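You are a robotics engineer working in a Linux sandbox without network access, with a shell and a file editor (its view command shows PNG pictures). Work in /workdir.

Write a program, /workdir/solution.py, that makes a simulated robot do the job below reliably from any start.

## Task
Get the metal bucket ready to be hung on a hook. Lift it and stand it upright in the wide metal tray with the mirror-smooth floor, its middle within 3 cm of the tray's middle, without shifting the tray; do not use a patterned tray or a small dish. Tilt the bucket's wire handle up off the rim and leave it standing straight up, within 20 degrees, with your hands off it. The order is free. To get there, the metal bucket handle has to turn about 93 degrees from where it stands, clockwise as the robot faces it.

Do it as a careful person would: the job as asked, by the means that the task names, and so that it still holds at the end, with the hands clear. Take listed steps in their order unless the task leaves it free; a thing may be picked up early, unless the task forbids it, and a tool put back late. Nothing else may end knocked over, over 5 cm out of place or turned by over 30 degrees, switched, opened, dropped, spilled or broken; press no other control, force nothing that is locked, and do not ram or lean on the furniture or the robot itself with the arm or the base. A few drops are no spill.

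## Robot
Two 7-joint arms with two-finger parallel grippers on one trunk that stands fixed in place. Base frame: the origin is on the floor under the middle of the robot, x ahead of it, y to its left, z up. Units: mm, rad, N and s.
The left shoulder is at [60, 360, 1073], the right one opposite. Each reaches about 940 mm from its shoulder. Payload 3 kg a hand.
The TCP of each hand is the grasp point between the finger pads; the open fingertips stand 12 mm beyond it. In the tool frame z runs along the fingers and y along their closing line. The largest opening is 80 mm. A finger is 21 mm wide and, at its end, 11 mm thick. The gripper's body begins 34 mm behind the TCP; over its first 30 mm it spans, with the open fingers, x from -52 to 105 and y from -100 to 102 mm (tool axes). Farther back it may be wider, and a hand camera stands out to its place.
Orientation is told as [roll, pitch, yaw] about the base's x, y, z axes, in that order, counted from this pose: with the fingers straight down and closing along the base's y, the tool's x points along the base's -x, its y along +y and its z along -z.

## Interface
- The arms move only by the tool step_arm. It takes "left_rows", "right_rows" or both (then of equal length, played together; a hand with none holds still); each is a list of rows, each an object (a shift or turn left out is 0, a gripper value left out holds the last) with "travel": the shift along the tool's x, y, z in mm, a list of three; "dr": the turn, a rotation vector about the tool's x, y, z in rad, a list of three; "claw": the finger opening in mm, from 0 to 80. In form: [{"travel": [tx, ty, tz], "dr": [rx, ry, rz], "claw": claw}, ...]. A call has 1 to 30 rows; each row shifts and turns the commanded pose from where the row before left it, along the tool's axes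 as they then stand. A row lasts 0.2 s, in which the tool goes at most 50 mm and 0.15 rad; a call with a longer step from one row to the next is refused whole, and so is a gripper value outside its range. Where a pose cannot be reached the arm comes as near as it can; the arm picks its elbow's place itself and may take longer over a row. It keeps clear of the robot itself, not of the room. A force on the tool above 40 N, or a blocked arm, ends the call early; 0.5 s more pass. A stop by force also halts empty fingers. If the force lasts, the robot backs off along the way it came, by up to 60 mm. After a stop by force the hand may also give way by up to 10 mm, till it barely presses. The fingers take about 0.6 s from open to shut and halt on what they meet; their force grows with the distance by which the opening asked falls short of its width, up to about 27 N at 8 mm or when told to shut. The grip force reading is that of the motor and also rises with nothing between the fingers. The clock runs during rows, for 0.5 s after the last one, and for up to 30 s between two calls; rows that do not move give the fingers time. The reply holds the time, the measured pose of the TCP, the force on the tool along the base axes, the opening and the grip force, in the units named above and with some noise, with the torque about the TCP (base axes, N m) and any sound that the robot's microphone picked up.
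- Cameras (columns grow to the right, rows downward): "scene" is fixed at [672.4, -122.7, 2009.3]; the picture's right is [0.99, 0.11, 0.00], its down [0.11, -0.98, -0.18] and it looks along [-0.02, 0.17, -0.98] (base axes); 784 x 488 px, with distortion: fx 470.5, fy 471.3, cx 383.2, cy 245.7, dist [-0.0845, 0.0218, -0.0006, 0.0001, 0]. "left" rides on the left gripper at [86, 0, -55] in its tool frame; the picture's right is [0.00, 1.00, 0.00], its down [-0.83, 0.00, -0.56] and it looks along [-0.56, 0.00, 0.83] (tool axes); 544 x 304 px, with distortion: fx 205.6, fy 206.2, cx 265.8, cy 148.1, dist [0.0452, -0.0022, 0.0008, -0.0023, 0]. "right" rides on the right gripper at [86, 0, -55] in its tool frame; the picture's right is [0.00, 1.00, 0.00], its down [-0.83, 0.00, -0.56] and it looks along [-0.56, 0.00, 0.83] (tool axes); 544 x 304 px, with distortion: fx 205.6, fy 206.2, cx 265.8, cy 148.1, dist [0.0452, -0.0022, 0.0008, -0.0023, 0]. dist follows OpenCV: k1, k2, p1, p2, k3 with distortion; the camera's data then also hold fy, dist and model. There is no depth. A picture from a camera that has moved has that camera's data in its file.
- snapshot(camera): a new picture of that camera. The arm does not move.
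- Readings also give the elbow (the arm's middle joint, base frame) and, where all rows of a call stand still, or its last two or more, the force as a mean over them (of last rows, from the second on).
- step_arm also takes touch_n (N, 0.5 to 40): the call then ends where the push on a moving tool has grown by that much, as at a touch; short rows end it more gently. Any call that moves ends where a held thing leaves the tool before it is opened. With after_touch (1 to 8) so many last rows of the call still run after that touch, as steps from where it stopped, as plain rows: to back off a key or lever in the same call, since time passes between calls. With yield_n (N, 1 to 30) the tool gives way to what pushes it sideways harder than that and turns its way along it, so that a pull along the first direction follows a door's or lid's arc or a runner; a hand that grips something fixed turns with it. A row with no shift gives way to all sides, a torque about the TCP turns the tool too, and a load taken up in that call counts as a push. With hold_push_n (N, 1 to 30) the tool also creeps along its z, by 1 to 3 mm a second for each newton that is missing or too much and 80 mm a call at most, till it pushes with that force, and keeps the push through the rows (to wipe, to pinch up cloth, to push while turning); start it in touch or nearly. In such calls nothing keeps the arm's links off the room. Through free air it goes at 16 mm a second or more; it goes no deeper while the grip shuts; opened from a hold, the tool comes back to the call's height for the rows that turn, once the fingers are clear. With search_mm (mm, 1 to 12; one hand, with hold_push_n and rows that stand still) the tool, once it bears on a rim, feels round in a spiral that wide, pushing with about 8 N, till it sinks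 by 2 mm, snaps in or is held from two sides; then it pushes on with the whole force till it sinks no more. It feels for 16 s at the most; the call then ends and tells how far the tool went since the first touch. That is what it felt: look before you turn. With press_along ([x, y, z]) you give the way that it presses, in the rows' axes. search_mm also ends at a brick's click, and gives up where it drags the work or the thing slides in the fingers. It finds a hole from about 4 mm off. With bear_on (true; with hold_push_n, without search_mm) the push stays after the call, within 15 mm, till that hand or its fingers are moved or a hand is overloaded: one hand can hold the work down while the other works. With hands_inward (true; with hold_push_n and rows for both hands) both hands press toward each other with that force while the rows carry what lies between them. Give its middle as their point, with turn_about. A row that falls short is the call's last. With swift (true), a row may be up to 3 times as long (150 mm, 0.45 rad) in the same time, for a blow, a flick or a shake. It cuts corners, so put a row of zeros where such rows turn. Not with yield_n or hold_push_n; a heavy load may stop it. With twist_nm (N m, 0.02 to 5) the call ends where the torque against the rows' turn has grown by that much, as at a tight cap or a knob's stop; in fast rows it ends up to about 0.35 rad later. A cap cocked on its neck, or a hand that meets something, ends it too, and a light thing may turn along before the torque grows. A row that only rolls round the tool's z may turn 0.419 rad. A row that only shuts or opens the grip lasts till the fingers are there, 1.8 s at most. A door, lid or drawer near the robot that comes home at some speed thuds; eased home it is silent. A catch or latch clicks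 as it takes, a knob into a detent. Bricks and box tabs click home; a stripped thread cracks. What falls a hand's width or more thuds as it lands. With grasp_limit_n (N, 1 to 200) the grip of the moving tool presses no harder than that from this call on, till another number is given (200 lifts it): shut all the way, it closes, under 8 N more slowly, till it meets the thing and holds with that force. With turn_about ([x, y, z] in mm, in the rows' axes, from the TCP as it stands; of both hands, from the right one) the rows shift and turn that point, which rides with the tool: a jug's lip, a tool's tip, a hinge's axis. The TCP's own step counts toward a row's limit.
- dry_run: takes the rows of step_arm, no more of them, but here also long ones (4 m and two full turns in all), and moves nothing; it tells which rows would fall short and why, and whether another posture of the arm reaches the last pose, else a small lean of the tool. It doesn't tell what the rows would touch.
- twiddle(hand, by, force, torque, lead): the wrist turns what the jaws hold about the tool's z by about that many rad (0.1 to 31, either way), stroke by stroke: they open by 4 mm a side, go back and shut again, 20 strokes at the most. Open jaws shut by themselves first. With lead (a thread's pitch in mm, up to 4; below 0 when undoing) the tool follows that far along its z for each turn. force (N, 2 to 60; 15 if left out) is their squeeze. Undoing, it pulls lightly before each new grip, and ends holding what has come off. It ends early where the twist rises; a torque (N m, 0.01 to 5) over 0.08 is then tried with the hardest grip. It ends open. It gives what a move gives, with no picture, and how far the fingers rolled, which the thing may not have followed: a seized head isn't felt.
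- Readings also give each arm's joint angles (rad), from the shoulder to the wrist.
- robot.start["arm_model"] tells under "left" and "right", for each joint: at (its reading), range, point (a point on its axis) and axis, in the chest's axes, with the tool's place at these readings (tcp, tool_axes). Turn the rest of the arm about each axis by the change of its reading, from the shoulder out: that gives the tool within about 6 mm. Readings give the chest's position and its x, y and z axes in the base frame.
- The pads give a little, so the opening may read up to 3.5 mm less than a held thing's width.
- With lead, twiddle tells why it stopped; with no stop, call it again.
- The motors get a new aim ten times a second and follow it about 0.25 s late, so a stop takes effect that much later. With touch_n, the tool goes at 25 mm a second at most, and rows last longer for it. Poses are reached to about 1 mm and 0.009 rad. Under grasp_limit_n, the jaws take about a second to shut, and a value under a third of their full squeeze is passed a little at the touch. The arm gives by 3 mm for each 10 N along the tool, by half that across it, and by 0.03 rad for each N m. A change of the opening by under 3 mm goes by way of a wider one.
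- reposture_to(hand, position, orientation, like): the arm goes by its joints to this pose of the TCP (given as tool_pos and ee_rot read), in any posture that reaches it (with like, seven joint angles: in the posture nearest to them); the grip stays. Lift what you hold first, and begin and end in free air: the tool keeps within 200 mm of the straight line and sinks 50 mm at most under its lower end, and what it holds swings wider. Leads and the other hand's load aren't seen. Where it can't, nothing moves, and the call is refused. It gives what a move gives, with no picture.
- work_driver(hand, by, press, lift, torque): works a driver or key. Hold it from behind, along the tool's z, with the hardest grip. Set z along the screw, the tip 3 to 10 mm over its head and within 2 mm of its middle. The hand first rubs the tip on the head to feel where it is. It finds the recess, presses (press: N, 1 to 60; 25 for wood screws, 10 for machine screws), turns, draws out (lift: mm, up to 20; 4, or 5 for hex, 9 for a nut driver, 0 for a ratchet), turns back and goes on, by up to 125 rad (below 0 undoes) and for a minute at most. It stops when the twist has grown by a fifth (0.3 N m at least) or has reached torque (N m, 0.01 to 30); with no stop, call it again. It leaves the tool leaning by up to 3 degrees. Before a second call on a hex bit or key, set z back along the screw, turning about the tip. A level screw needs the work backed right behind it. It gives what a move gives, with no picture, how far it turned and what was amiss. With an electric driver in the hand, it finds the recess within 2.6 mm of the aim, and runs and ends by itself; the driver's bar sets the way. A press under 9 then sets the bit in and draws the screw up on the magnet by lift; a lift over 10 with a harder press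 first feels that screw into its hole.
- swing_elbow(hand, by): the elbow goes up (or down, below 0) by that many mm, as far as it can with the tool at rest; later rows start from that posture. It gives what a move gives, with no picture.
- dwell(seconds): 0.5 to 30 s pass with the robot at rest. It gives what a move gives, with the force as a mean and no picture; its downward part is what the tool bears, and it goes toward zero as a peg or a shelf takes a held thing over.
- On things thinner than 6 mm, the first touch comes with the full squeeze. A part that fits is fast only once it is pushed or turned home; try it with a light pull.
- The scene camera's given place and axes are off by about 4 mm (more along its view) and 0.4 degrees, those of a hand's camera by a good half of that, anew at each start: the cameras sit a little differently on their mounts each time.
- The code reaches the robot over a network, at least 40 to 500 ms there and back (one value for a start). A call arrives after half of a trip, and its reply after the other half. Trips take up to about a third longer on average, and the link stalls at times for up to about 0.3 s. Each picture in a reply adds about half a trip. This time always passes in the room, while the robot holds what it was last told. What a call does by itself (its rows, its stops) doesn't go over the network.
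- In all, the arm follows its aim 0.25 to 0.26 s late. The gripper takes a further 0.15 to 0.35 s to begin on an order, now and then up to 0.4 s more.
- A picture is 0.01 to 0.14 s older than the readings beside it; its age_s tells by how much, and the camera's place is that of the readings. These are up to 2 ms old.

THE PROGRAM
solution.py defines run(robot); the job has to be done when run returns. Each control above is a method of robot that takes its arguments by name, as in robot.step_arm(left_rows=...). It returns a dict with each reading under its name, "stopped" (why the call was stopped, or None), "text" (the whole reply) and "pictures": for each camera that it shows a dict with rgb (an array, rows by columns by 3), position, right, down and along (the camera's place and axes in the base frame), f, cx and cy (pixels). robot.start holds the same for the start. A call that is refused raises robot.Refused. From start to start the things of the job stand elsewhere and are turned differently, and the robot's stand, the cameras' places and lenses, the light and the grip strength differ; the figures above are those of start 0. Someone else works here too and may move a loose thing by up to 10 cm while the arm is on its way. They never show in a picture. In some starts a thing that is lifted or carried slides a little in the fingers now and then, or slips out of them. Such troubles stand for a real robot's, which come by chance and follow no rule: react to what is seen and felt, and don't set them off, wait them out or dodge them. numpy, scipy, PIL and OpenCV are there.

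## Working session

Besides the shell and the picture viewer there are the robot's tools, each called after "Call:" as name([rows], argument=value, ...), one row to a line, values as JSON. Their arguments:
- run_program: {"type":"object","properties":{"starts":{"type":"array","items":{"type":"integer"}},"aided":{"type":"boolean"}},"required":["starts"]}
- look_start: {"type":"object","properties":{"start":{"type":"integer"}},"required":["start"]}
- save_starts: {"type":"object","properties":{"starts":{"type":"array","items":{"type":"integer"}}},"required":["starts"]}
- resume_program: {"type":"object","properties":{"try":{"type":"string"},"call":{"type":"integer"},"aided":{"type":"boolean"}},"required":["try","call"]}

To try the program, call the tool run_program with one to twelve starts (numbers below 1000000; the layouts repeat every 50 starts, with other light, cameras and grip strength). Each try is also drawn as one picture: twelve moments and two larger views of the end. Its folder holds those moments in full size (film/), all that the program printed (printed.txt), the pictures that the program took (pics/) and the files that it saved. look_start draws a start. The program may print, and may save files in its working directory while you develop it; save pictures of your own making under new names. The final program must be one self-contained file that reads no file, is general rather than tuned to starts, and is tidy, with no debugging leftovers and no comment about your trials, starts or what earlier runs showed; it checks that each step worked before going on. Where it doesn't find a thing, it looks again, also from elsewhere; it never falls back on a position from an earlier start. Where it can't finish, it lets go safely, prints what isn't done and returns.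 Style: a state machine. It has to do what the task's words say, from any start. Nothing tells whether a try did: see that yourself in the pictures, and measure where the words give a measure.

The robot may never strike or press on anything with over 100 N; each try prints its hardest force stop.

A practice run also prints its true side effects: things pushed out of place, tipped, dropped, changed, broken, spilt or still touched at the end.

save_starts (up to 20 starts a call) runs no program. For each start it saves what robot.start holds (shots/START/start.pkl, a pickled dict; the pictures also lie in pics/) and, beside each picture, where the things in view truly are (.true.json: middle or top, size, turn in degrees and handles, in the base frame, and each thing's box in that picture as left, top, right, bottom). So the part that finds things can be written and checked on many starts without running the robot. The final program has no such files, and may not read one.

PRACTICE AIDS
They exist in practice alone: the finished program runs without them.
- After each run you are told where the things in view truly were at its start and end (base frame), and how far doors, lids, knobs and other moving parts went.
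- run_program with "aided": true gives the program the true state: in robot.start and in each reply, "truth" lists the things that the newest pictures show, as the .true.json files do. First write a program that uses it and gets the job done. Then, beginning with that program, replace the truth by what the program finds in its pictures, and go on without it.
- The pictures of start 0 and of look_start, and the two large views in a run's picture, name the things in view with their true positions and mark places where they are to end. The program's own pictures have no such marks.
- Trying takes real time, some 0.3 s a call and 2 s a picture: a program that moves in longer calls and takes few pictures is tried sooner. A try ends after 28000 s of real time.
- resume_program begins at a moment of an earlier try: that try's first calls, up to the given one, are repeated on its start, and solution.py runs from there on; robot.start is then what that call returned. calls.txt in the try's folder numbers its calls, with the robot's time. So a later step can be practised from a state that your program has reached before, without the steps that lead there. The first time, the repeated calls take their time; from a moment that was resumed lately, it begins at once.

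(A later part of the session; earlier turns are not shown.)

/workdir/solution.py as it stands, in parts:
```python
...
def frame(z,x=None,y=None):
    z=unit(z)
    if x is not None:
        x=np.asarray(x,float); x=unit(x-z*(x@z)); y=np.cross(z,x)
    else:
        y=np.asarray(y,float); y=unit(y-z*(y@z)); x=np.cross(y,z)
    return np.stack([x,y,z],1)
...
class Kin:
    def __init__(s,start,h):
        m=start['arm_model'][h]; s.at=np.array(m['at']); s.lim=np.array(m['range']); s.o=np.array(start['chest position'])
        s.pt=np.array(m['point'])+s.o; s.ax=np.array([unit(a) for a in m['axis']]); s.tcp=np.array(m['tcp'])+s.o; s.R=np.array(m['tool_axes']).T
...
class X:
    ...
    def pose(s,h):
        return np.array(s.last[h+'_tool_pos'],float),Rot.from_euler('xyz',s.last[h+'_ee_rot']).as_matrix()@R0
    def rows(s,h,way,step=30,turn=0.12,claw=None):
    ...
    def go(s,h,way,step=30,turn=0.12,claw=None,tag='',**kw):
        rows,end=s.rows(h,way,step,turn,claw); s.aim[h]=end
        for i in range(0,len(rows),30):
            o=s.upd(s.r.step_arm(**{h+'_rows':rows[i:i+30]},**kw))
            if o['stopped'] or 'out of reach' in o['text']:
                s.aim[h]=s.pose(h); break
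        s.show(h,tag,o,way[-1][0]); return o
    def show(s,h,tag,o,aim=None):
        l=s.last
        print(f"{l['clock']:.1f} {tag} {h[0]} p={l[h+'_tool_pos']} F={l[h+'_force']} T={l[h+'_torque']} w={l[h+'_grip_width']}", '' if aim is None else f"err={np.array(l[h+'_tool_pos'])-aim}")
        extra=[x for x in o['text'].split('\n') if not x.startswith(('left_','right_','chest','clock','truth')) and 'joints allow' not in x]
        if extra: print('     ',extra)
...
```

```bash
cd /workdir; mkdir -p parts; cat > parts/a_head.py <<'E'
"""Stand the metal bucket in the plain tray and leave its wire handle upright.

A state machine.  The bucket and the tray are found as circles in the pictures.
If the handle does not face the carrying hand, the bucket is first slid and
turned by its lip.  One slanted finger then scoops the wire up, the hand takes
the handle with a finger under it, and sets the bucket down in the tray.

Units: mm, rad, N and s, in the robot's base frame.
"""
from dataclasses import dataclass, replace

import cv2
import numpy as np
from scipy import ndimage, optimize
from scipy.spatial.transform import Rotation

UP = np.array([0.0, 0.0, 1.0])
FLAT = np.array([1.0, 1.0, 0.0])
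deg = np.radians

# The bucket, measured from the midpoint between the handle's two pivots.
HANDLE_RADIUS = 146.0
HANDLE_REST = deg(93)
LIP_RADIUS = 136.5
LIP_HEIGHT = 15.0
LIP_HALF_THICKNESS = 4.5
FOOT_RADIUS = 104.0
FOOT_DEPTH = 240.0

# The tray, measured from the table top.
TABLE_HEIGHT = 750.0
TRAY_RADIUS = 145.0
TRAY_HEIGHT = 30.0
TRAY_FLOOR = 5.0

# The hand and the arm.
FINGERS_DOWN = np.diag([-1.0, 1.0, -1.0])
FINGERTIP = 12.0
CAMERA_PLACE = np.array([86.0, 0.0, -55.0])
CAMERA_SLANT = deg(34.2)
WRIST_BACK = 207.0
WRIST_ASIDE = 88.0
WRIST_REACH = 719.0


# ------------------------------------------------------------------ geometry

def unit(v):
    return v / np.linalg.norm(v, axis=-1, keepdims=True)


def wrap(angle):
    return (angle + np.pi) % (2 * np.pi) - np.pi


def compass(angle):
    """The level unit vector(s) at this azimuth."""
    return np.stack([np.cos(angle), np.sin(angle), np.zeros_like(angle)], -1)


def azimuth(v):
    return np.arctan2(v[1], v[0])


def level_distance(a, b):
    return float(np.linalg.norm((a - b)[:2]))


def rotation(vector):
    return Rotation.from_rotvec(vector).as_matrix()


def rotation_vector(matrix):
    return Rotation.from_matrix(matrix).as_rotvec()


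def swing(a, b):
    """The shortest rotation vector that takes unit vector a to unit vector b."""
    axis = np.cross(a, b)
    size = np.linalg.norm(axis)
    return axis * (np.arctan2(size, a @ b) / size) if size > 1e-9 else np.zeros(3)


def tool_frame(z, y):
    """Tool axes as columns: fingers along z, closing along y."""
    z = unit(z)
    y = unit(y - z * (y @ z))
    return np.stack([np.cross(y, z), y, z], 1)


@dataclass
class Bucket:
    """Where the bucket stands, and how its handle stands if that is known."""
    pivot: np.ndarray
    axis: np.ndarray
    facing: float = None
    lean: float = None

    def outward(self, angle):
        """The radial unit vector(s) of the bucket at this azimuth."""
        return compass(angle) @ rotation(swing(UP, self.axis)).T

    def ring(self, radius, height, angle):
        return self.pivot + self.axis * height + self.outward(angle) * radius

    def wire(self, facing, lean, along=0.0):
        """Points of a handle that leans from upright toward `facing`; 0 is its apex."""
        apex = self.outward(facing) * np.sin(lean) + self.axis * np.cos(lean)
        side = self.outward(facing + np.pi / 2)
        along = np.asarray(along)[..., None]
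        return self.pivot + HANDLE_RADIUS * (apex * np.cos(along) + side * np.sin(along))

    @property
    def foot(self):
        return self.pivot - self.axis * FOOT_DEPTH

    @property
    def middle(self):
        return self.pivot - self.axis * (FOOT_DEPTH - LIP_HEIGHT) / 2

    @property
    def tilt(self):
        return float(np.arccos(min(1.0, self.axis[2])))

    @property
    def handle_is_up(self):
        return self.lean is not None and abs(self.lean) < deg(45)
E
cat > parts/c_arm.py <<'E'


# -------------------------------------------------------------------- motion

class Arm:
    """One arm: its last readings, its commanded pose and its moves.

    A pose is (position, axes); a way is a list of poses joined by straight lines.
    """

    def __init__(self, robot, side):
        self.robot = robot
        self.side = side
        self.sign = 1 if side == "left" else -1
        model = robot.start["arm_model"][side]
        self.shoulder = np.add(robot.start["chest position"], model["point"][1])
        self.read(robot.start)
        self.aim = self.pose

    def read(self, reply):
        turn = Rotation.from_euler("xyz", reply[self.side + "_ee_rot"]).as_matrix()
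        self.pose = (np.array(reply[self.side + "_tool_pos"], float), turn @ FINGERS_DOWN)
        self.force = np.array(reply[self.side + "_force"], float)
        self.opening = reply[self.side + "_grip_width"]
        self.stopped = reply["stopped"]

    def heading(self, point):
        return azimuth(point - self.shoulder)

    def swing_and_twist(self, pose):
        """The hand's slant from straight down, and its turn from the wrist's mid position."""
        slant = swing(-UP, pose[1][:, 2])
        upright = rotation(-slant) @ pose[1] @ FINGERS_DOWN
        neutral = self.heading(pose[0]) - self.sign * deg(45)
        return slant, wrap(azimuth(upright[:, 0]) - neutral)

    def slack(self, way):
        """By how much the arm could stretch further on this way."""
        least = np.inf
        for position, axes in way:
            span = position - axes[:, 2] * WRIST_BACK - self.shoulder
            along = span @ axes[:, 2]
            across = np.linalg.norm(span - along * axes[:, 2]) - WRIST_ASIDE
            least = min(least, WRIST_REACH - np.hypot(along, across))
            if abs(self.swing_and_twist((position, axes))[1]) > deg(150):
                return -np.inf
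        return least

    def route(self, target, start=None):
        """A straight way to a pose that keeps the wrist inside its range."""
        start = start or self.aim
        (slant0, twist0), (slant1, twist1) = map(self.swing_and_twist, (start, target))
        way = []
        for s in (0.25, 0.5, 0.75):
            position = start[0] + (target[0] - start[0]) * s
            yaw = self.heading(position) - self.sign * deg(45) + twist0 + (twist1 - twist0) * s
            slant = slant0 + (slant1 - slant0) * s
            way.append((position, rotation(slant) @ rotation(UP * yaw) @ FINGERS_DOWN))
        return way + [target]

    def rows(self, way, step, turn):
        position, axes = self.aim
        rows = []
        for goal, goal_axes in way:
            spin = rotation_vector(axes.T @ goal_axes)
            count = int(max(1, np.ceil(np.linalg.norm(goal - position) / step),
                            np.ceil(np.linalg.norm(spin) / turn)))
            for _ in range(count):
                rows.append({"travel": (axes.T @ (goal - position) / count).tolist(),
                             "dr": (spin / count).tolist()})
                axes = axes @ rotation(spin / count)
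            position = goal
        return rows

    def can_follow(self, way):
        if self.slack(way) < 5:
            return False
        try:
            reply = self.robot.dry_run(**{self.side + "_rows": self.rows(way, np.inf, np.inf)})
        except self.robot.Refused:
            return False
        return "short" not in reply["text"]

    def play(self, rows, **options):
        reply = self.robot.step_arm(**{self.side + "_rows": rows}, **options)
        self.read(reply)
        return not self.stopped and "out of reach" not in reply["text"]

    def follow(self, way, step=40.0, turn=0.13, opening=None, **options):
        """Go along a way, `step` mm and `turn` rad a row at most.  True if it got to the end."""
        rows = self.rows(way, step, turn)
        if opening is not None:
            rows[0]["claw"] = opening
        arrived = all(self.play(rows[i:i + 30], **options) for i in range(0, len(rows), 30))
        arrived = arrived and np.linalg.norm(self.pose[0] - way[-1][0]) < 15
        self.aim = way[-1] if arrived else self.pose
        return arrived

    def shift(self, by, **options):
        return self.follow([(self.aim[0] + by, self.aim[1])], **options)

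    def travel(self, target, opening=None):
        """Go through free air to a pose, by the joints if the straight way falls short."""
        way = self.route(target)
        if self.can_follow(way):
            return self.follow(way, opening=opening)
        angles = Rotation.from_matrix(target[1] @ FINGERS_DOWN).as_euler("xyz")
        try:
            self.read(self.robot.reposture_to(hand=self.side, position=target[0].tolist(),
                                              orientation=angles.tolist()))
        except self.robot.Refused:
            return False
        self.aim = self.pose
        return not self.stopped and self.follow([target], opening=opening)

    def set_fingers(self, opening):
        if not self.play([{"claw": opening}, {}, {}]):
            self.aim = self.pose

    def load(self):
        """The weight that the hand bears, as a mean at rest."""
        if not self.play([{}] * 3):
            self.aim = self.pose
        return -self.force[2]

    def park(self):
        pose = (self.shoulder + [330.0, self.sign * 90.0, 220.0], FINGERS_DOWN)
        return np.linalg.norm(self.aim[0] - pose[0]) < 20 or self.travel(pose)

    def viewing_pose(self, eye, target):
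        """The hand's pose that puts its camera at `eye`, looking at `target`."""
        along = unit(target - eye)
        axes = tool_frame(along, np.cross(UP, along)) @ rotation([0, CAMERA_SLANT, 0])
        return eye - axes @ CAMERA_PLACE, axes

    def slanted(self, outward, pitch):
        """Axes of a hand that points against `outward`, `pitch` below level, one finger over the other."""
        z = -outward * np.cos(pitch) - UP * np.sin(pitch)
        upper = -outward * np.sin(pitch) + UP * np.cos(pitch)
        return tool_frame(z, upper * self.sign)
E
cat > e6.py <<'E'

import pickle
class Rec:
    def __init__(s,robot):
        s.r=robot; s.items=[]; s.truth={}
        for t in robot.start['truth']: s.truth[t['name']]=t
    def snap(s,c,tag):
        o=s.r.snapshot(camera=c)
        for t in o['truth']: s.truth[t['name']]=t
        s.items.append(dict(cam=c,tag=tag,pic=o['pictures'][c],truth={k:dict(v) for k,v in s.truth.items() if 'bucket' in k or 'plain' in k},seen=[t['name'] for t in o['truth']],clock=o['clock'],w=o.get(c+'_grip_width')))
        pickle.dump(s.items,open('rec.pkl','wb'))
    def bucket(s,tag=''):
        H=s.truth['metal bucket handle']; B=s.truth['metal bucket']
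        c=np.array(H['pivot']); ax=unit(c-np.array(B['centre'])); hx=np.array(H['axis'])
        b=Bucket(c,ax,azimuth(hx)-np.pi/2,deg(H['now']))
        print(f"{s.items[-1]['clock'] if s.items else 0:.0f}s",tag,'pivot',H['pivot'],'tilt',B['tilt'],'facing',round(np.degrees(wrap(b.facing))),'now',H['now'],'tray',s.truth['plain metal tray']['centre'],s.truth['plain metal tray']['tilt'])
        return b
    def tray(s): return np.array(s.truth['plain metal tray']['centre'])

def look(rec,arm,b,off,tag):
    near=arm.heading(b.pivot)+np.pi
    for rho,H in ((290,240),(330,220),(380,200),(440,190),(500,190)):
        pose=arm.viewing_pose(b.pivot+compass(off)*rho+UP*(H+15),b.pivot-UP*10)
        if arm.slack([pose])>15: break
    ok=arm.travel(pose,opening=80); rec.snap(arm.side,tag)
    if not ok: print('look failed',arm.side,arm.stopped)

def run(robot):
    rec=Rec(robot); L,R=Arm(robot,'left'),Arm(robot,'right')
    b=rec.bucket('start')
    for attempt in range(5):
        look(rec,L,b,deg(135),'inspect'); look(rec,R,b,deg(-130),'inspect'); rec.snap('scene','inspect')
        b2=rec.bucket('inspect'); T=rec.tray()
        if level_distance(b2.pivot,b.pivot)>40: b=b2; continue
        b=b2
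        off=wrap(b.facing-(R.heading(b.pivot)+np.pi))
        if b.handle_is_up or (deg(-20)<off<deg(55) and level_distance(b.pivot,R.shoulder)<840): break
        R.park()
        e=unit((b.pivot-T)*FLAT); d=level_distance(b.pivot,T)
        while d>310 and level_distance(T+e*d,R.shoulder)>780: d-=5
        G=(T+e*d)*FLAT+UP*b.pivot[2]; turn=wrap(R.heading(G)+np.pi+deg(20)-b.facing)
        best=None
        for f in (1,.75,.5,.25):
            for psi in deg(np.arange(0,360,10)):
                if abs(abs(wrap(psi-b.facing))-np.pi/2)<deg(20): continue
                way=[]
                for s in np.linspace(0,1,9):
                    o=compass(psi+turn*f*s); way.append((b.pivot+(G-b.pivot)*s+o*LIP_RADIUS+UP*14,L.slanted(o,deg(80))))
                sl=L.slack([(way[0][0]+UP*70,way[0][1])]+way+[(way[-1][0]+UP*60,way[-1][1])])
                if sl>12 and (best is None or sl>best[0]): best=(sl,psi,way,f)
            if best: break
        sl,psi,way,f=best; print('turn',np.degrees(turn).round(),'f',f,'psi',np.degrees(psi).round(),'slack',round(sl),G.round())
        print(L.travel((way[0][0]+UP*70,way[0][1]),opening=45)); rec.snap('left','prepinch'); b2=rec.bucket('prepinch')
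        if level_distance(b2.pivot,b.pivot)>8: b=b2; L.shift(UP*60); continue
        print('dry',L.can_follow(way),L.follow(way[:1],step=8,touch_n=6),L.stopped); L.set_fingers(0); print('w',L.opening)
        print('drag',L.follow(way[1:],step=12,turn=.07),L.stopped,L.opening,L.force); L.set_fingers(45); L.shift(UP*60); rec.snap('left','afterturn'); b=rec.bucket('turned')
    L.park()
    W=50; be=deg(45)
    for attempt in range(3):
        a=b.outward(b.facing); ax=R.slanted(a,be); z=ax[:,2]; u=ax[:,1]*R.sign
        tip=lambda r,h:(b.pivot+a*r+b.axis*h-z*FINGERTIP+u*W/2,ax)
        print(R.travel(tip(165,60),opening=W)); rec.snap('right','prescoop'); b2=rec.bucket('prescoop')
        if level_distance(b2.pivot,b.pivot)<6: break
        b=b2
    print(R.follow([tip(162,-24)],step=15,touch_n=6),R.stopped); rec.snap('right','low'); rec.bucket('low')
    print(R.follow([tip(138,-24),tip(138,30)],step=5),R.stopped); rec.snap('right','risen'); rec.bucket('risen')
    print(R.follow([(b.wire(b.facing,deg(l))+u*(W/2-2)+z*4,ax) for l in range(65,-1,-13)],step=12),R.stopped); rec.snap('right','top'); b=rec.bucket('top')
    ax=R.slanted(a,deg(12)); top=b.wire(b.facing,0.)
    print(R.follow([(top+ax[:,2]*DEEP+UP*(2+DEEP*.2),ax)],step=10,turn=.1),R.stopped); rec.snap('right','pregrip'); b=rec.bucket('pregrip')
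    R.set_fingers(0); print('w',R.opening,R.force)
    print('lift',R.shift(UP*(TABLE_HEIGHT+TRAY_HEIGHT+16-b.foot[2]),step=6),R.stopped,R.opening,R.load()); rec.snap('right','hang'); b=rec.bucket('hang'); rec.snap('scene','hang'); T=rec.tray()
    print('offset',(b.foot-R.pose[0]).round())
    ax2=R.slanted(-compass(R.heading(T)+deg(25)),deg(12)); p0=R.aim[0]; p1=T*FLAT+UP*p0[2]+ax2[:,2]*FLAT*DEEP; sp=rotation_vector(ax2@ax.T)
    way=[(p0+(p1-p0)*s,rotation(sp*s)@ax) for s in (1-np.cos(np.linspace(0,np.pi,25)[1:]))/2]
    print('carry',R.follow(way),R.stopped,R.opening,R.load()); rec.snap('right','hover'); b=rec.bucket('hover'); rec.snap('scene','hover')
    print('offset',(b.foot-R.pose[0]).round())
    obs=L.viewing_pose(T+compass(deg(115))*380+UP*380,T+UP*110)
    print('obs',L.slack([obs]),L.travel(obs,opening=80)); rec.snap('left','hover'); b=rec.bucket('hover'); T=rec.tray()
    if R.opening>0.8:
        R.shift((T-b.foot)*FLAT,step=4); R.shift(-UP*(b.foot[2]-763),step=6)
        print('down',R.shift(-UP*16,step=1.5,touch_n=5),R.stopped,R.pose[0],R.load())
    R.set_fingers(35); rec.snap('right','released'); rec.bucket('released')
    R.shift(-R.aim[1][:,2]*70,step=12); rec.snap('right','back'); rec.snap('left','final'); b=rec.bucket('back')
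    R.shift(-R.aim[1][:,2]*60+UP*50); look(rec,R,b,R.heading(b.pivot)+np.pi+deg(10),'final'); rec.snap('scene','final'); rec.bucket('final')
DEEP=8
E
cat parts/a_head.py parts/c_arm.py e6.py > solution.py
```

```text
(no output)
```

Call:
run_program(starts=[0,2,4,7], aided=true)

```text
start 0: the program crashed; ended at 3 s after 3 calls; force stops 0; side effects: none; picture: runs/008_start0/film.png
truly, at the start (base frame, mm): metal bucket middle [767.0, 167.0, 883.0], turned -152.0 degrees; plain metal tray middle [720.0, -200.0, 765.0], turned -90.0 degrees; metal bucket handle middle [720.0, 249.0, 987.0], turned to 93.0 degrees (shut 93.0, open -93.0)
truly, at the end (base frame, mm): metal bucket middle [767.0, 167.0, 883.0], turned -152.0 degrees; plain metal tray middle [720.0, -200.0, 765.0], turned -90.0 degrees; metal bucket handle middle [720.0, 249.0, 987.0], turned to 93.0 degrees (shut 93.0, open -93.0)
truly, parts that move: metal bucket handle turns from 93 (shut) to -93 (open) degrees: 93 at the start, 93 to 93 on the way, 93 at the end
0s start pivot [764.0, 167.0, 993.0] tilt 2 facing 118 now 93.0 tray [720.0, -200.0, 765.0] 0
Traceback (most recent call last):
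  File "solution.py", line 299, in run
    look(rec,L,b,deg(135),'inspect'); look(rec,R,b,deg(-130),'inspect'); rec.snap('scene','inspect')
    ~~~~^^^^^^^^^^^^^^^^^^^^^^^^^^^^
  File "solution.py", line 292, in look
    ok=arm.travel(pose,opening=80); rec.snap(arm.side,tag)
                                    ~~~~~~~~^^^^^^^^^^^^^^
  File "solution.py", line 277, in snap
    s.items.append(dict(cam=c,tag=tag,pic=o['pictures'][c],truth={k:dict(v) for k,v in s.truth.items() if 'bucket' in k or 'plain' in k},seen=[t['name'] for t in o['truth']],clock=o['clock'],w=o.get(c+'_grip_width')))
                                                                                                                                                                                    ~^^^^^^^^^
KeyError: 'clock'

start 2: the program crashed; ended at 3 s after 3 calls; force stops 0; side effects: none; picture: runs/008_start2/film.png
truly, at the start (base frame, mm): metal bucket middle [740.0, 327.0, 882.0], turned 146.0 degrees; plain metal tray middle [720.0, -250.0, 765.0], turned -90.0 degrees; metal bucket handle middle [789.0, 404.0, 988.0], turned to 93.0 degrees (shut 93.0, open -93.0)
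truly, at the end (base frame, mm): metal bucket middle [740.0, 327.0, 882.0], turned 146.0 degrees; plain metal tray middle [720.0, -250.0, 765.0], turned -90.0 degrees; metal bucket handle middle [789.0, 404.0, 988.0], turned to 93.0 degrees (shut 93.0, open -93.0)
truly, parts that move: metal bucket handle turns from 93 (shut) to -93 (open) degrees: 93 at the start, 93 to 93 on the way, 93 at the end
0s start pivot [738.0, 327.0, 992.0] tilt 1 facing 56 now 93.0 tray [720.0, -250.0, 765.0] 0
Traceback (most recent call last):
  File "solution.py", line 299, in run
    look(rec,L,b,deg(135),'inspect'); look(rec,R,b,deg(-130),'inspect'); rec.snap('scene','inspect')
    ~~~~^^^^^^^^^^^^^^^^^^^^^^^^^^^^
  File "solution.py", line 292, in look
    ok=arm.travel(pose,opening=80); rec.snap(arm.side,tag)
                                    ~~~~~~~~^^^^^^^^^^^^^^
  File "solution.py", line 277, in snap
    s.items.append(dict(cam=c,tag=tag,pic=o['pictures'][c],truth={k:dict(v) for k,v in s.truth.items() if 'bucket' in k or 'plain' in k},seen=[t['name'] for t in o['truth']],clock=o['clock'],w=o.get(c+'_grip_width')))
                                                                                                                                                                                    ~^^^^^^^^^
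KeyError: 'clock'

start 4: the program crashed; ended at 3 s after 3 calls; force stops 0; side effects: none; picture: runs/008_start4/film.png
truly, at the start (base frame, mm): metal bucket middle [711.0, 116.0, 880.0], turned 72.0 degrees; plain metal tray middle [741.0, -300.0, 765.0], turned 89.0 degrees; metal bucket handle middle [799.0, 88.0, 985.0], turned to 93.0 degrees (shut 93.0, open -93.0)
truly, at the end (base frame, mm): metal bucket middle [711.0, 116.0, 880.0], turned 72.0 degrees; plain metal tray middle [741.0, -300.0, 765.0], turned 89.0 degrees; metal bucket handle middle [799.0, 88.0, 985.0], turned to 93.0 degrees (shut 93.0, open -93.0)
truly, parts that move: metal bucket handle turns from 93 (shut) to -93 (open) degrees: 93 at the start, 93 to 93 on the way, 93 at the end
0s start pivot [711.0, 116.0, 990.0] tilt 0 facing -18 now 93.0 tray [741.0, -300.0, 765.0] 0
Traceback (most recent call last):
  File "solution.py", line 299, in run
    look(rec,L,b,deg(135),'inspect'); look(rec,R,b,deg(-130),'inspect'); rec.snap('scene','inspect')
    ~~~~^^^^^^^^^^^^^^^^^^^^^^^^^^^^
  File "solution.py", line 292, in look
    ok=arm.travel(pose,opening=80); rec.snap(arm.side,tag)
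                                    ~~~~~~~~^^^^^^^^^^^^^^
  File "solution.py", line 277, in snap
    s.items.append(dict(cam=c,tag=tag,pic=o['pictures'][c],truth={k:dict(v) for k,v in s.truth.items() if 'bucket' in k or 'plain' in k},seen=[t['name'] for t in o['truth']],clock=o['clock'],w=o.get(c+'_grip_width')))
                                                                                                                                                                                    ~^^^^^^^^^
KeyError: 'clock'

start 7: the program crashed; ended at 3 s after 3 calls; force stops 0; side effects: none; picture: runs/008_start7/film.png
truly, at the start (base frame, mm): metal bucket middle [793.0, 379.0, 883.0], turned 30.0 degrees; plain metal tray middle [771.0, -202.0, 765.0], turned -92.0 degrees; metal bucket handle middle [835.0, 298.0, 990.0], turned to 93.0 degrees (shut 93.0, open -93.0)
truly, at the end (base frame, mm): metal bucket middle [793.0, 379.0, 883.0], turned 30.0 degrees; plain metal tray middle [771.0, -202.0, 765.0], turned -92.0 degrees; metal bucket handle middle [835.0, 298.0, 990.0], turned to 93.0 degrees (shut 93.0, open -93.0)
truly, parts that move: metal bucket handle turns from 93 (shut) to -93 (open) degrees: 93 at the start, 93 to 93 on the way, 93 at the end
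0s start pivot [789.0, 378.0, 993.0] tilt 2 facing -61 now 93.0 tray [771.0, -202.0, 765.0] 0
Traceback (most recent call last):
  File "solution.py", line 299, in run
    look(rec,L,b,deg(135),'inspect'); look(rec,R,b,deg(-130),'inspect'); rec.snap('scene','inspect')
    ~~~~^^^^^^^^^^^^^^^^^^^^^^^^^^^^
  File "solution.py", line 292, in look
    ok=arm.travel(pose,opening=80); rec.snap(arm.side,tag)
                                    ~~~~~~~~^^^^^^^^^^^^^^
  File "solution.py", line 277, in snap
    s.items.append(dict(cam=c,tag=tag,pic=o['pictures'][c],truth={k:dict(v) for k,v in s.truth.items() if 'bucket' in k or 'plain' in k},seen=[t['name'] for t in o['truth']],clock=o['clock'],w=o.get(c+'_grip_width')))
                                                                                                                                                                                    ~^^^^^^^^^
KeyError: 'clock'
```

```bash
cd /workdir; sed -i "s/clock=o\['clock'\]/clock=o.get('clock',0),keys=list(o)/" e6.py; cat parts/a_head.py parts/c_arm.py e6.py > solution.py
```

```text
(no output)
```

Call:
run_program(starts=[0,2], aided=true)

```text
start 0: the program ran to its end; ended at 98 s after 66 calls; force stops 0; side effects: none; picture: runs/009_start0/film.png
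truly, at the start (base frame, mm): metal bucket middle [767.0, 167.0, 883.0], turned -152.0 degrees; plain metal tray middle [720.0, -200.0, 765.0], turned -90.0 degrees; metal bucket handle middle [720.0, 249.0, 987.0], turned to 93.0 degrees (shut 93.0, open -93.0)
truly, at the end (base frame, mm): metal bucket middle [717.0, -195.0, 885.0], turned -50.0 degrees; plain metal tray middle [720.0, -200.0, 765.0], turned -90.0 degrees; metal bucket handle middle [716.0, -196.0, 1088.0], turned to 0.3 degrees (shut 93.0, open -93.0)
truly, parts that move: metal bucket handle turns from 93 (shut) to -93 (open) degrees: 93 at the start, -0.9 to 93 on the way, 0.3 at the end
0s start pivot [764.0, 167.0, 993.0] tilt 2 facing 118 now 93.0 tray [720.0, -200.0, 765.0] 0
0s inspect pivot [764.0, 167.0, 993.0] tilt 2 facing 118 now 93.0 tray [720.0, -200.0, 765.0] 0
turn 116.0 f 1 psi 100.0 slack 98 [757. 107. 993.]
True
0s prepinch pivot [764.0, 167.0, 993.0] tilt 2 facing 118 now 93.0 tray [720.0, -200.0, 765.0] 0
dry True True None
w 8.2
drag True None 8.2 [1.1 1.2 0.4]
0s turned pivot [755.0, 108.0, 992.0] tilt 1 facing -125 now 93.0 tray [720.0, -200.0, 765.0] 0
0s inspect pivot [755.0, 108.0, 992.0] tilt 1 facing -125 now 93.0 tray [720.0, -200.0, 765.0] 0
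True
0s prescoop pivot [755.0, 108.0, 992.0] tilt 1 facing -125 now 93.0 tray [720.0, -200.0, 765.0] 0
True None
0s low pivot [755.0, 107.0, 993.0] tilt 1 facing -125 now 93.0 tray [720.0, -200.0, 765.0] 0
True None
0s risen pivot [755.0, 108.0, 992.0] tilt 1 facing -125 now 76.4 tray [720.0, -200.0, 765.0] 0
True None
0s top pivot [755.0, 108.0, 992.0] tilt 1 facing -125 now -0.3 tray [720.0, -200.0, 765.0] 0
True None
0s pregrip pivot [755.0, 108.0, 992.0] tilt 1 facing -125 now -0.3 tray [720.0, -200.0, 765.0] 0
w 5.4 [ 0.3  0.  -4.5]
lift True None 5.4 9.9
0s hang pivot [755.0, 111.0, 1039.0] tilt 1 facing -125 now 0.1 tray [720.0, -200.0, 765.0] 0
offset [   2.   -5. -385.]
carry True None 5.0 10.1
0s hover pivot [729.0, -200.0, 1039.0] tilt 4 facing -139 now 0.4 tray [720.0, -200.0, 765.0] 0
offset [  12.  -17. -384.]
obs 190.62300992924168 True
0s hover pivot [729.0, -200.0, 1039.0] tilt 4 facing -139 now 0.3 tray [720.0, -200.0, 765.0] 0
down False stopped in row 4 (right hand): the force on the tool changed by as much as was asked; the commanded pose now lies on the row's line, as far along as the tool got [ 705.6 -182.2 1146.1] 11.0
0s released pivot [717.0, -195.0, 995.0] tilt 0 facing -139 now 0.3 tray [720.0, -200.0, 765.0] 0
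0s back pivot [717.0, -195.0, 995.0] tilt 0 facing -139 now 0.3 tray [720.0, -200.0, 765.0] 0
0s final pivot [717.0, -195.0, 995.0] tilt 0 facing -139 now 0.3 tray [720.0, -200.0, 765.0] 0

start 2: the program ran to its end; ended at 126 s after 85 calls; force stops 0; side effects: none; picture: runs/009_start2/film.png
truly, at the start (base frame, mm): metal bucket middle [740.0, 327.0, 882.0], turned 146.0 degrees; plain metal tray middle [720.0, -250.0, 765.0], turned -90.0 degrees; metal bucket handle middle [789.0, 404.0, 988.0], turned to 93.0 degrees (shut 93.0, open -93.0)
truly, at the end (base frame, mm): metal bucket middle [723.0, -248.0, 885.0], turned -56.0 degrees; plain metal tray middle [720.0, -250.0, 765.0], turned -90.0 degrees; metal bucket handle middle [722.0, -248.0, 1088.0], turned to 0.9 degrees (shut 93.0, open -93.0)
truly, parts that move: metal bucket handle turns from 93 (shut) to -93 (open) degrees: 93 at the start, -1.1 to 93 on the way, 0.9 at the end; green case lid turns from 0 (shut) to 115 (open) degrees: -0 at the start, -0 to -0 on the way, -0 at the end
0s start pivot [738.0, 327.0, 992.0] tilt 1 facing 56 now 93.0 tray [720.0, -250.0, 765.0] 0
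0s inspect pivot [738.0, 327.0, 992.0] tilt 1 facing 56 now 93.0 tray [720.0, -250.0, 765.0] 0
turn 175.0 f 0.75 psi 90.0 slack 80 [730.  57. 992.]
True
0s prepinch pivot [738.0, 327.0, 992.0] tilt 1 facing 56 now 93.0 tray [720.0, -250.0, 765.0] 0
dry True True None
w 10.2
drag True None 8.6 [-3.4  0.7  0. ]
0s turned pivot [732.0, 49.0, 990.0] tilt 0 facing -177 now 93.0 tray [720.0, -250.0, 765.0] 0
0s inspect pivot [732.0, 49.0, 990.0] tilt 0 facing -177 now 93.0 tray [720.0, -250.0, 765.0] 0
turn 48.0 f 1 psi 130.0 slack 182 [732.  49. 990.]
True
0s prepinch pivot [732.0, 49.0, 990.0] tilt 0 facing -177 now 93.0 tray [720.0, -250.0, 765.0] 0
dry True True None
w 10.2
drag True None 11.2 [-0.3 -1.4  0. ]
0s turned pivot [731.0, 45.0, 990.0] tilt 0 facing -131 now 93.0 tray [720.0, -250.0, 765.0] 0
0s inspect pivot [731.0, 45.0, 990.0] tilt 0 facing -131 now 93.0 tray [720.0, -250.0, 765.0] 0
True
0s prescoop pivot [731.0, 45.0, 990.0] tilt 0 facing -131 now 93.0 tray [720.0, -250.0, 765.0] 0
True None
0s low pivot [731.0, 45.0, 990.0] tilt 0 facing -131 now 93.0 tray [720.0, -250.0, 765.0] 0
True None
0s risen pivot [731.0, 45.0, 990.0] tilt 0 facing -131 now 76.0 tray [720.0, -250.0, 765.0] 0
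True None
0s top pivot [731.0, 45.0, 990.0] tilt 0 facing -131 now -1.0 tray [720.0, -250.0, 765.0] 0
True None
0s pregrip pivot [731.0, 45.0, 990.0] tilt 0 facing -131 now -1.1 tray [720.0, -250.0, 765.0] 0
w 5.3 [-0.2 -0.4 -4.1]
lift True None 5.3 9.6
0s hang pivot [733.0, 49.0, 1039.0] tilt 0 facing -132 now 0.2 tray [720.0, -250.0, 765.0] 0
offset [  -5.   -2. -384.]
carry True None 5.3 9.9
0s hover pivot [723.0, -248.0, 1039.0] tilt 0 facing -146 now 0.3 tray [720.0, -250.0, 765.0] 0
offset [  -5.   -0. -384.]
obs 169.7907587956364 True
0s hover pivot [723.0, -248.0, 1039.0] tilt 0 facing -146 now 0.3 tray [720.0, -250.0, 765.0] 0
down False stopped in row 8 (right hand): the force on the tool changed by as much as was asked; the commanded pose now lies on the row's line, as far along as the tool got [ 724.9 -247.2 1139.6] 8.6
0s released pivot [723.0, -248.0, 995.0] tilt 0 facing -146 now 0.9 tray [720.0, -250.0, 765.0] 0
0s back pivot [723.0, -248.0, 995.0] tilt 0 facing -146 now 0.9 tray [720.0, -250.0, 765.0] 0
0s final pivot [723.0, -248.0, 995.0] tilt 0 facing -146 now 0.9 tray [720.0, -250.0, 765.0] 0
```

```bash
cd /workdir; for d in runs/009*; do echo $d; cut -c1-200 $d/printed.txt; done
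```

```text
runs/009_start0
0s start pivot [764.0, 167.0, 993.0] tilt 2 facing 118 now 93.0 tray [720.0, -200.0, 765.0] 0
0s inspect pivot [764.0, 167.0, 993.0] tilt 2 facing 118 now 93.0 tray [720.0, -200.0, 765.0] 0
turn 116.0 f 1 psi 100.0 slack 98 [757. 107. 993.]
True
0s prepinch pivot [764.0, 167.0, 993.0] tilt 2 facing 118 now 93.0 tray [720.0, -200.0, 765.0] 0
dry True True None
w 8.2
drag True None 8.2 [1.1 1.2 0.4]
0s turned pivot [755.0, 108.0, 992.0] tilt 1 facing -125 now 93.0 tray [720.0, -200.0, 765.0] 0
0s inspect pivot [755.0, 108.0, 992.0] tilt 1 facing -125 now 93.0 tray [720.0, -200.0, 765.0] 0
True
0s prescoop pivot [755.0, 108.0, 992.0] tilt 1 facing -125 now 93.0 tray [720.0, -200.0, 765.0] 0
True None
0s low pivot [755.0, 107.0, 993.0] tilt 1 facing -125 now 93.0 tray [720.0, -200.0, 765.0] 0
True None
0s risen pivot [755.0, 108.0, 992.0] tilt 1 facing -125 now 76.4 tray [720.0, -200.0, 765.0] 0
True None
0s top pivot [755.0, 108.0, 992.0] tilt 1 facing -125 now -0.3 tray [720.0, -200.0, 765.0] 0
True None
0s pregrip pivot [755.0, 108.0, 992.0] tilt 1 facing -125 now -0.3 tray [720.0, -200.0, 765.0] 0
w 5.4 [ 0.3  0.  -4.5]
lift True None 5.4 9.9
0s hang pivot [755.0, 111.0, 1039.0] tilt 1 facing -125 now 0.1 tray [720.0, -200.0, 765.0] 0
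offset [   2.   -5. -385.]
carry True None 5.0 10.1
0s hover pivot [729.0, -200.0, 1039.0] tilt 4 facing -139 now 0.4 tray [720.0, -200.0, 765.0] 0
offset [  12.  -17. -384.]
obs 190.62300992924168 True
0s hover pivot [729.0, -200.0, 1039.0] tilt 4 facing -139 now 0.3 tray [720.0, -200.0, 765.0] 0
down False stopped in row 4 (right hand): the force on the tool changed by as much as was asked; the commanded pose now lies on the row's line, as far along as the tool got [ 705.6 -182.2 1146.1] 11.0
0s released pivot [717.0, -195.0, 995.0] tilt 0 facing -139 now 0.3 tray [720.0, -200.0, 765.0] 0
0s back pivot [717.0, -195.0, 995.0] tilt 0 facing -139 now 0.3 tray [720.0, -200.0, 765.0] 0
0s final pivot [717.0, -195.0, 995.0] tilt 0 facing -139 now 0.3 tray [720.0, -200.0, 765.0] 0
runs/009_start2
0s start pivot [738.0, 327.0, 992.0] tilt 1 facing 56 now 93.0 tray [720.0, -250.0, 765.0] 0
0s inspect pivot [738.0, 327.0, 992.0] tilt 1 facing 56 now 93.0 tray [720.0, -250.0, 765.0] 0
turn 175.0 f 0.75 psi 90.0 slack 80 [730.  57. 992.]
True
0s prepinch pivot [738.0, 327.0, 992.0] tilt 1 facing 56 now 93.0 tray [720.0, -250.0, 765.0] 0
dry True True None
w 10.2
drag True None 8.6 [-3.4  0.7  0. ]
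0s turned pivot [732.0, 49.0, 990.0] tilt 0 facing -177 now 93.0 tray [720.0, -250.0, 765.0] 0
0s inspect pivot [732.0, 49.0, 990.0] tilt 0 facing -177 now 93.0 tray [720.0, -250.0, 765.0] 0
turn 48.0 f 1 psi 130.0 slack 182 [732.  49. 990.]
True
0s prepinch pivot [732.0, 49.0, 990.0] tilt 0 facing -177 now 93.0 tray [720.0, -250.0, 765.0] 0
dry True True None
w 10.2
drag True None 11.2 [-0.3 -1.4  0. ]
0s turned pivot [731.0, 45.0, 990.0] tilt 0 facing -131 now 93.0 tray [720.0, -250.0, 765.0] 0
0s inspect pivot [731.0, 45.0, 990.0] tilt 0 facing -131 now 93.0 tray [720.0, -250.0, 765.0] 0
True
0s prescoop pivot [731.0, 45.0, 990.0] tilt 0 facing -131 now 93.0 tray [720.0, -250.0, 765.0] 0
True None
0s low pivot [731.0, 45.0, 990.0] tilt 0 facing -131 now 93.0 tray [720.0, -250.0, 765.0] 0
True None
0s risen pivot [731.0, 45.0, 990.0] tilt 0 facing -131 now 76.0 tray [720.0, -250.0, 765.0] 0
True None
0s top pivot [731.0, 45.0, 990.0] tilt 0 facing -131 now -1.0 tray [720.0, -250.0, 765.0] 0
True None
0s pregrip pivot [731.0, 45.0, 990.0] tilt 0 facing -131 now -1.1 tray [720.0, -250.0, 765.0] 0
w 5.3 [-0.2 -0.4 -4.1]
lift True None 5.3 9.6
0s hang pivot [733.0, 49.0, 1039.0] tilt 0 facing -132 now 0.2 tray [720.0, -250.0, 765.0] 0
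offset [  -5.   -2. -384.]
carry True None 5.3 9.9
0s hover pivot [723.0, -248.0, 1039.0] tilt 0 facing -146 now 0.3 tray [720.0, -250.0, 765.0] 0
offset [  -5.   -0. -384.]
obs 169.7907587956364 True
0s hover pivot [723.0, -248.0, 1039.0] tilt 0 facing -146 now 0.3 tray [720.0, -250.0, 765.0] 0
down False stopped in row 8 (right hand): the force on the tool changed by as much as was asked; the commanded pose now lies on the row's line, as far along as the tool got [ 724.9 -247.2 1139.6] 8.6
0s released pivot [723.0, -248.0, 995.0] tilt 0 facing -146 now 0.9 tray [720.0, -250.0, 765.0] 0
0s back pivot [723.0, -248.0, 995.0] tilt 0 facing -146 now 0.9 tray [720.0, -250.0, 765.0] 0
0s final pivot [723.0, -248.0, 995.0] tilt 0 facing -146 now 0.9 tray [720.0, -250.0, 765.0] 0
```

```bash
cd /workdir; python3 - <<'E'
s=open('e6.py').read()
s=s.replace("import pickle\n","import pickle\n_log=open('log.txt','w')\ndef print(*a):\n    _log.write(' '.join(map(str,a))+'\\n'); _log.flush()\n")
s=s.replace("R.pose[0],R.load())\n    R.set","R.pose[0],R.load())\n        for k in range(8):\n            R.shift(-UP*1.5); ld=R.load(); print('  step',R.pose[0],ld)\n            if ld<3: break\n    R.set")
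s=s.replace("TRAY_HEIGHT+16","TRAY_HEIGHT+20").replace('''f"{s.items[-1]['clock'] if s.items else 0:.0f}s",''','')
open('e6.py','w').write(s)
E
cat parts/a_head.py parts/c_arm.py e6.py > solution.py
```

```text
(no output)
```

Call:
run_program(starts=[4,5,6,7,8,9,10,11,12,13,14,16], aided=true)

```text
start 4: the program ran to its end; ended at 101 s after 68 calls; force stops 0; side effects: none; picture: runs/010_start4/film.png
truly, at the start (base frame, mm): metal bucket middle [711.0, 116.0, 880.0], turned 72.0 degrees; plain metal tray middle [741.0, -300.0, 765.0], turned 89.0 degrees; metal bucket handle middle [799.0, 88.0, 985.0], turned to 93.0 degrees (shut 93.0, open -93.0)
truly, at the end (base frame, mm): metal bucket middle [741.0, -301.0, 885.0], turned -60.0 degrees; plain metal tray middle [741.0, -300.0, 765.0], turned 89.0 degrees; metal bucket handle middle [741.0, -301.0, 1088.0], turned to 0.3 degrees (shut 93.0, open -93.0)
truly, parts that move: metal bucket handle turns from 93 (shut) to -93 (open) degrees: 93 at the start, -0.9 to 93 on the way, 0.3 at the end

start 5: the program ran to its end; ended at 119 s after 68 calls; force stops 0; side effects: none; picture: runs/010_start5/film.png
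truly, at the start (base frame, mm): metal bucket middle [756.0, 163.0, 884.0], turned 179.0 degrees; plain metal tray middle [662.0, -281.0, 765.0], turned 92.0 degrees; metal bucket handle middle [753.0, 255.0, 989.0], turned to 93.0 degrees (shut 93.0, open -93.0)
truly, at the end (base frame, mm): metal bucket middle [658.0, -276.0, 885.0], turned -56.0 degrees; plain metal tray middle [662.0, -281.0, 765.0], turned 92.0 degrees; metal bucket handle middle [657.0, -277.0, 1088.0], turned to 0.4 degrees (shut 93.0, open -93.0)
truly, parts that move: metal bucket handle turns from 93 (shut) to -93 (open) degrees: 93 at the start, -0.2 to 93 on the way, 0.4 at the end; green case lid turns from 0 (shut) to 115 (open) degrees: -0 at the start, -0 to -0 on the way, -0 at the end

start 6: the program ran to its end; ended at 99 s after 68 calls; force stops 0; side effects: none; picture: runs/010_start6/film.png
truly, at the start (base frame, mm): metal bucket middle [715.0, 165.0, 883.0], turned 79.0 degrees; plain metal tray middle [670.0, -200.0, 765.0], turned -90.0 degrees; metal bucket handle middle [804.0, 148.0, 990.0], turned to 93.0 degrees (shut 93.0, open -93.0)
truly, at the end (base frame, mm): metal bucket middle [668.0, -194.0, 885.0], turned -49.0 degrees; plain metal tray middle [670.0, -200.0, 765.0], turned -90.0 degrees; metal bucket handle middle [667.0, -194.0, 1088.0], turned to 0.5 degrees (shut 93.0, open -93.0)
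truly, parts that move: metal bucket handle turns from 93 (shut) to -93 (open) degrees: 93 at the start, -1 to 93 on the way, 0.5 at the end

start 7: the program ran to its end; ended at 193 s after 136 calls; force stops 0; side effects: none; picture: runs/010_start7/film.png
truly, at the start (base frame, mm): metal bucket middle [793.0, 379.0, 883.0], turned 30.0 degrees; plain metal tray middle [771.0, -202.0, 765.0], turned -92.0 degrees; metal bucket handle middle [835.0, 298.0, 990.0], turned to 93.0 degrees (shut 93.0, open -93.0)
truly, at the end (base frame, mm): metal bucket middle [772.0, -201.0, 885.0], turned -53.0 degrees; plain metal tray middle [771.0, -202.0, 765.0], turned -92.0 degrees; metal bucket handle middle [771.0, -202.0, 1088.0], turned to 0.7 degrees (shut 93.0, open -93.0)
truly, parts that move: metal bucket handle turns from 93 (shut) to -93 (open) degrees: 93 at the start, 0.4 to 93 on the way, 0.7 at the end

start 8: the program ran to its end; ended at 152 s after 87 calls; force stops 0; side effects: none; picture: runs/010_start8/film.png
truly, at the start (base frame, mm): metal bucket middle [784.0, 295.0, 883.0], turned -164.0 degrees; plain metal tray middle [728.0, -195.0, 765.0], turned -87.0 degrees; metal bucket handle middle [755.0, 384.0, 987.0], turned to 93.0 degrees (shut 93.0, open -93.0)
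truly, at the end (base frame, mm): metal bucket middle [727.0, -193.0, 885.0], turned -51.0 degrees; plain metal tray middle [728.0, -195.0, 765.0], turned -87.0 degrees; metal bucket handle middle [726.0, -193.0, 1088.0], turned to 0.5 degrees (shut 93.0, open -93.0)
truly, parts that move: metal bucket handle turns from 93 (shut) to -93 (open) degrees: 93 at the start, -0.5 to 93 on the way, 0.5 at the end; green case lid turns from 0 (shut) to 115 (open) degrees: -0 at the start, -0 to -0 on the way, -0 at the end

start 9: the program ran to its end; ended at 102 s after 68 calls; force stops 0; side effects: none; picture: runs/010_start9/film.png
truly, at the start (base frame, mm): metal bucket middle [787.0, 328.0, 882.0], turned -102.0 degrees; plain metal tray middle [770.0, -250.0, 765.0], turned -90.0 degrees; metal bucket handle middle [694.0, 348.0, 985.0], turned to 93.0 degrees (shut 93.0, open -93.0)
truly, at the end (base frame, mm): metal bucket middle [770.0, -250.0, 885.0], turned -56.0 degrees; plain metal tray middle [770.0, -250.0, 765.0], turned -90.0 degrees; metal bucket handle middle [769.0, -250.0, 1088.0], turned to 0.6 degrees (shut 93.0, open -93.0)
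truly, parts that move: metal bucket handle turns from 93 (shut) to -93 (open) degrees: 93 at the start, -1.6 to 93 on the way, 0.6 at the end; green case lid turns from 0 (shut) to 115 (open) degrees: -0 at the start, -0 to -0 on the way, -0 at the end

start 10: the program ran to its end; ended at 138 s after 87 calls; force stops 0; side effects: none; picture: runs/010_start10/film.png
truly, at the start (base frame, mm): metal bucket middle [691.0, 180.0, 880.0], turned 146.0 degrees; plain metal tray middle [800.0, -244.0, 765.0], turned 84.0 degrees; metal bucket handle middle [742.0, 257.0, 985.0], turned to 93.0 degrees (shut 93.0, open -93.0)
truly, at the end (base frame, mm): metal bucket middle [801.0, -244.0, 885.0], turned -56.0 degrees; plain metal tray middle [800.0, -244.0, 765.0], turned 84.0 degrees; metal bucket handle middle [800.0, -244.0, 1088.0], turned to 0.3 degrees (shut 93.0, open -93.0)
truly, parts that move: metal bucket handle turns from 93 (shut) to -93 (open) degrees: 93 at the start, -1.1 to 93 on the way, 0.3 at the end

start 11: the program ran to its end; ended at 94 s after 68 calls; force stops 0; side effects: none; picture: runs/010_start11/film.png
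truly, at the start (base frame, mm): metal bucket middle [758.0, 295.0, 880.0], turned -94.0 degrees; plain metal tray middle [770.0, -200.0, 765.0], turned -90.0 degrees; metal bucket handle middle [666.0, 302.0, 985.0], turned to 93.0 degrees (shut 93.0, open -93.0)
truly, at the end (base frame, mm): metal bucket middle [772.0, -199.0, 885.0], turned -52.0 degrees; plain metal tray middle [770.0, -200.0, 765.0], turned -90.0 degrees; metal bucket handle middle [771.0, -199.0, 1088.0], turned to 0.2 degrees (shut 93.0, open -93.0)
truly, parts that move: metal bucket handle turns from 93 (shut) to -93 (open) degrees: 93 at the start, -1.8 to 93 on the way, 0.2 at the end; green case lid turns from 0 (shut) to 115 (open) degrees: -0 at the start, -0 to -0 on the way, -0 at the end

start 12: the program ran to its end; ended at 142 s after 87 calls; force stops 0; side effects: none; picture: runs/010_start12/film.png
truly, at the start (base frame, mm): metal bucket middle [822.0, 142.0, 883.0], turned -161.0 degrees; plain metal tray middle [801.0, -289.0, 765.0], turned 92.0 degrees; metal bucket handle middle [789.0, 229.0, 987.0], turned to 93.0 degrees (shut 93.0, open -93.0)
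truly, at the end (base frame, mm): metal bucket middle [803.0, -289.0, 885.0], turned -60.0 degrees; plain metal tray middle [801.0, -289.0, 765.0], turned 92.0 degrees; metal bucket handle middle [802.0, -290.0, 1088.0], turned to 0.6 degrees (shut 93.0, open -93.0)
truly, parts that move: metal bucket handle turns from 93 (shut) to -93 (open) degrees: 93 at the start, -1 to 93 on the way, 0.6 at the end

start 13: the program ran to its end; ended at 236 s after 137 calls; force stops 0; side effects: none; picture: runs/010_start13/film.png
truly, at the start (base frame, mm): metal bucket middle [800.0, 92.0, 882.0], turned 83.0 degrees; plain metal tray middle [765.0, -224.0, 765.0], turned 180.0 degrees; metal bucket handle middle [889.0, 81.0, 990.0], turned to 93.0 degrees (shut 93.0, open -93.0)
truly, at the end (base frame, mm): metal bucket middle [767.0, -222.0, 885.0], turned -54.0 degrees; plain metal tray middle [765.0, -224.0, 765.0], turned 180.0 degrees; metal bucket handle middle [766.0, -223.0, 1088.0], turned to 0.6 degrees (shut 93.0, open -93.0)
truly, parts that move: metal bucket handle turns from 93 (shut) to -93 (open) degrees: 93 at the start, -1.1 to 93 on the way, 0.6 at the end

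start 14: the program ran to its end; ended at 72 s after 49 calls; force stops 0; side effects: none; picture: runs/010_start14/film.png
truly, at the start (base frame, mm): metal bucket middle [632.0, 244.0, 880.0], turned -52.0 degrees; plain metal tray middle [604.0, -213.0, 765.0], turned -1.0 degrees; metal bucket handle middle [559.0, 188.0, 985.0], turned to 93.0 degrees (shut 93.0, open -93.0)
truly, at the end (base frame, mm): metal bucket middle [604.0, -213.0, 885.0], turned -50.0 degrees; plain metal tray middle [604.0, -213.0, 765.0], turned -1.0 degrees; metal bucket handle middle [603.0, -214.0, 1088.0], turned to 0.9 degrees (shut 93.0, open -93.0)
truly, parts that move: metal bucket handle turns from 93 (shut) to -93 (open) degrees: 93 at the start, -1.2 to 93 on the way, 0.9 at the end

start 16: the program ran to its end; ended at 120 s after 87 calls; force stops 0; side effects: none; picture: runs/010_start16/film.png
truly, at the start (base frame, mm): metal bucket middle [809.0, 8.0, 884.0], turned 177.0 degrees; plain metal tray middle [668.0, -281.0, 765.0], turned -90.0 degrees; metal bucket handle middle [813.0, 101.0, 989.0], turned to 93.0 degrees (shut 93.0, open -93.0)
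truly, at the end (base frame, mm): metal bucket middle [668.0, -280.0, 885.0], turned -58.0 degrees; plain metal tray middle [668.0, -281.0, 765.0], turned -90.0 degrees; metal bucket handle middle [667.0, -281.0, 1088.0], turned to 0.4 degrees (shut 93.0, open -93.0)
truly, parts that move: metal bucket handle turns from 93 (shut) to -93 (open) degrees: 93 at the start, -0.6 to 93 on the way, 0.4 at the end
```

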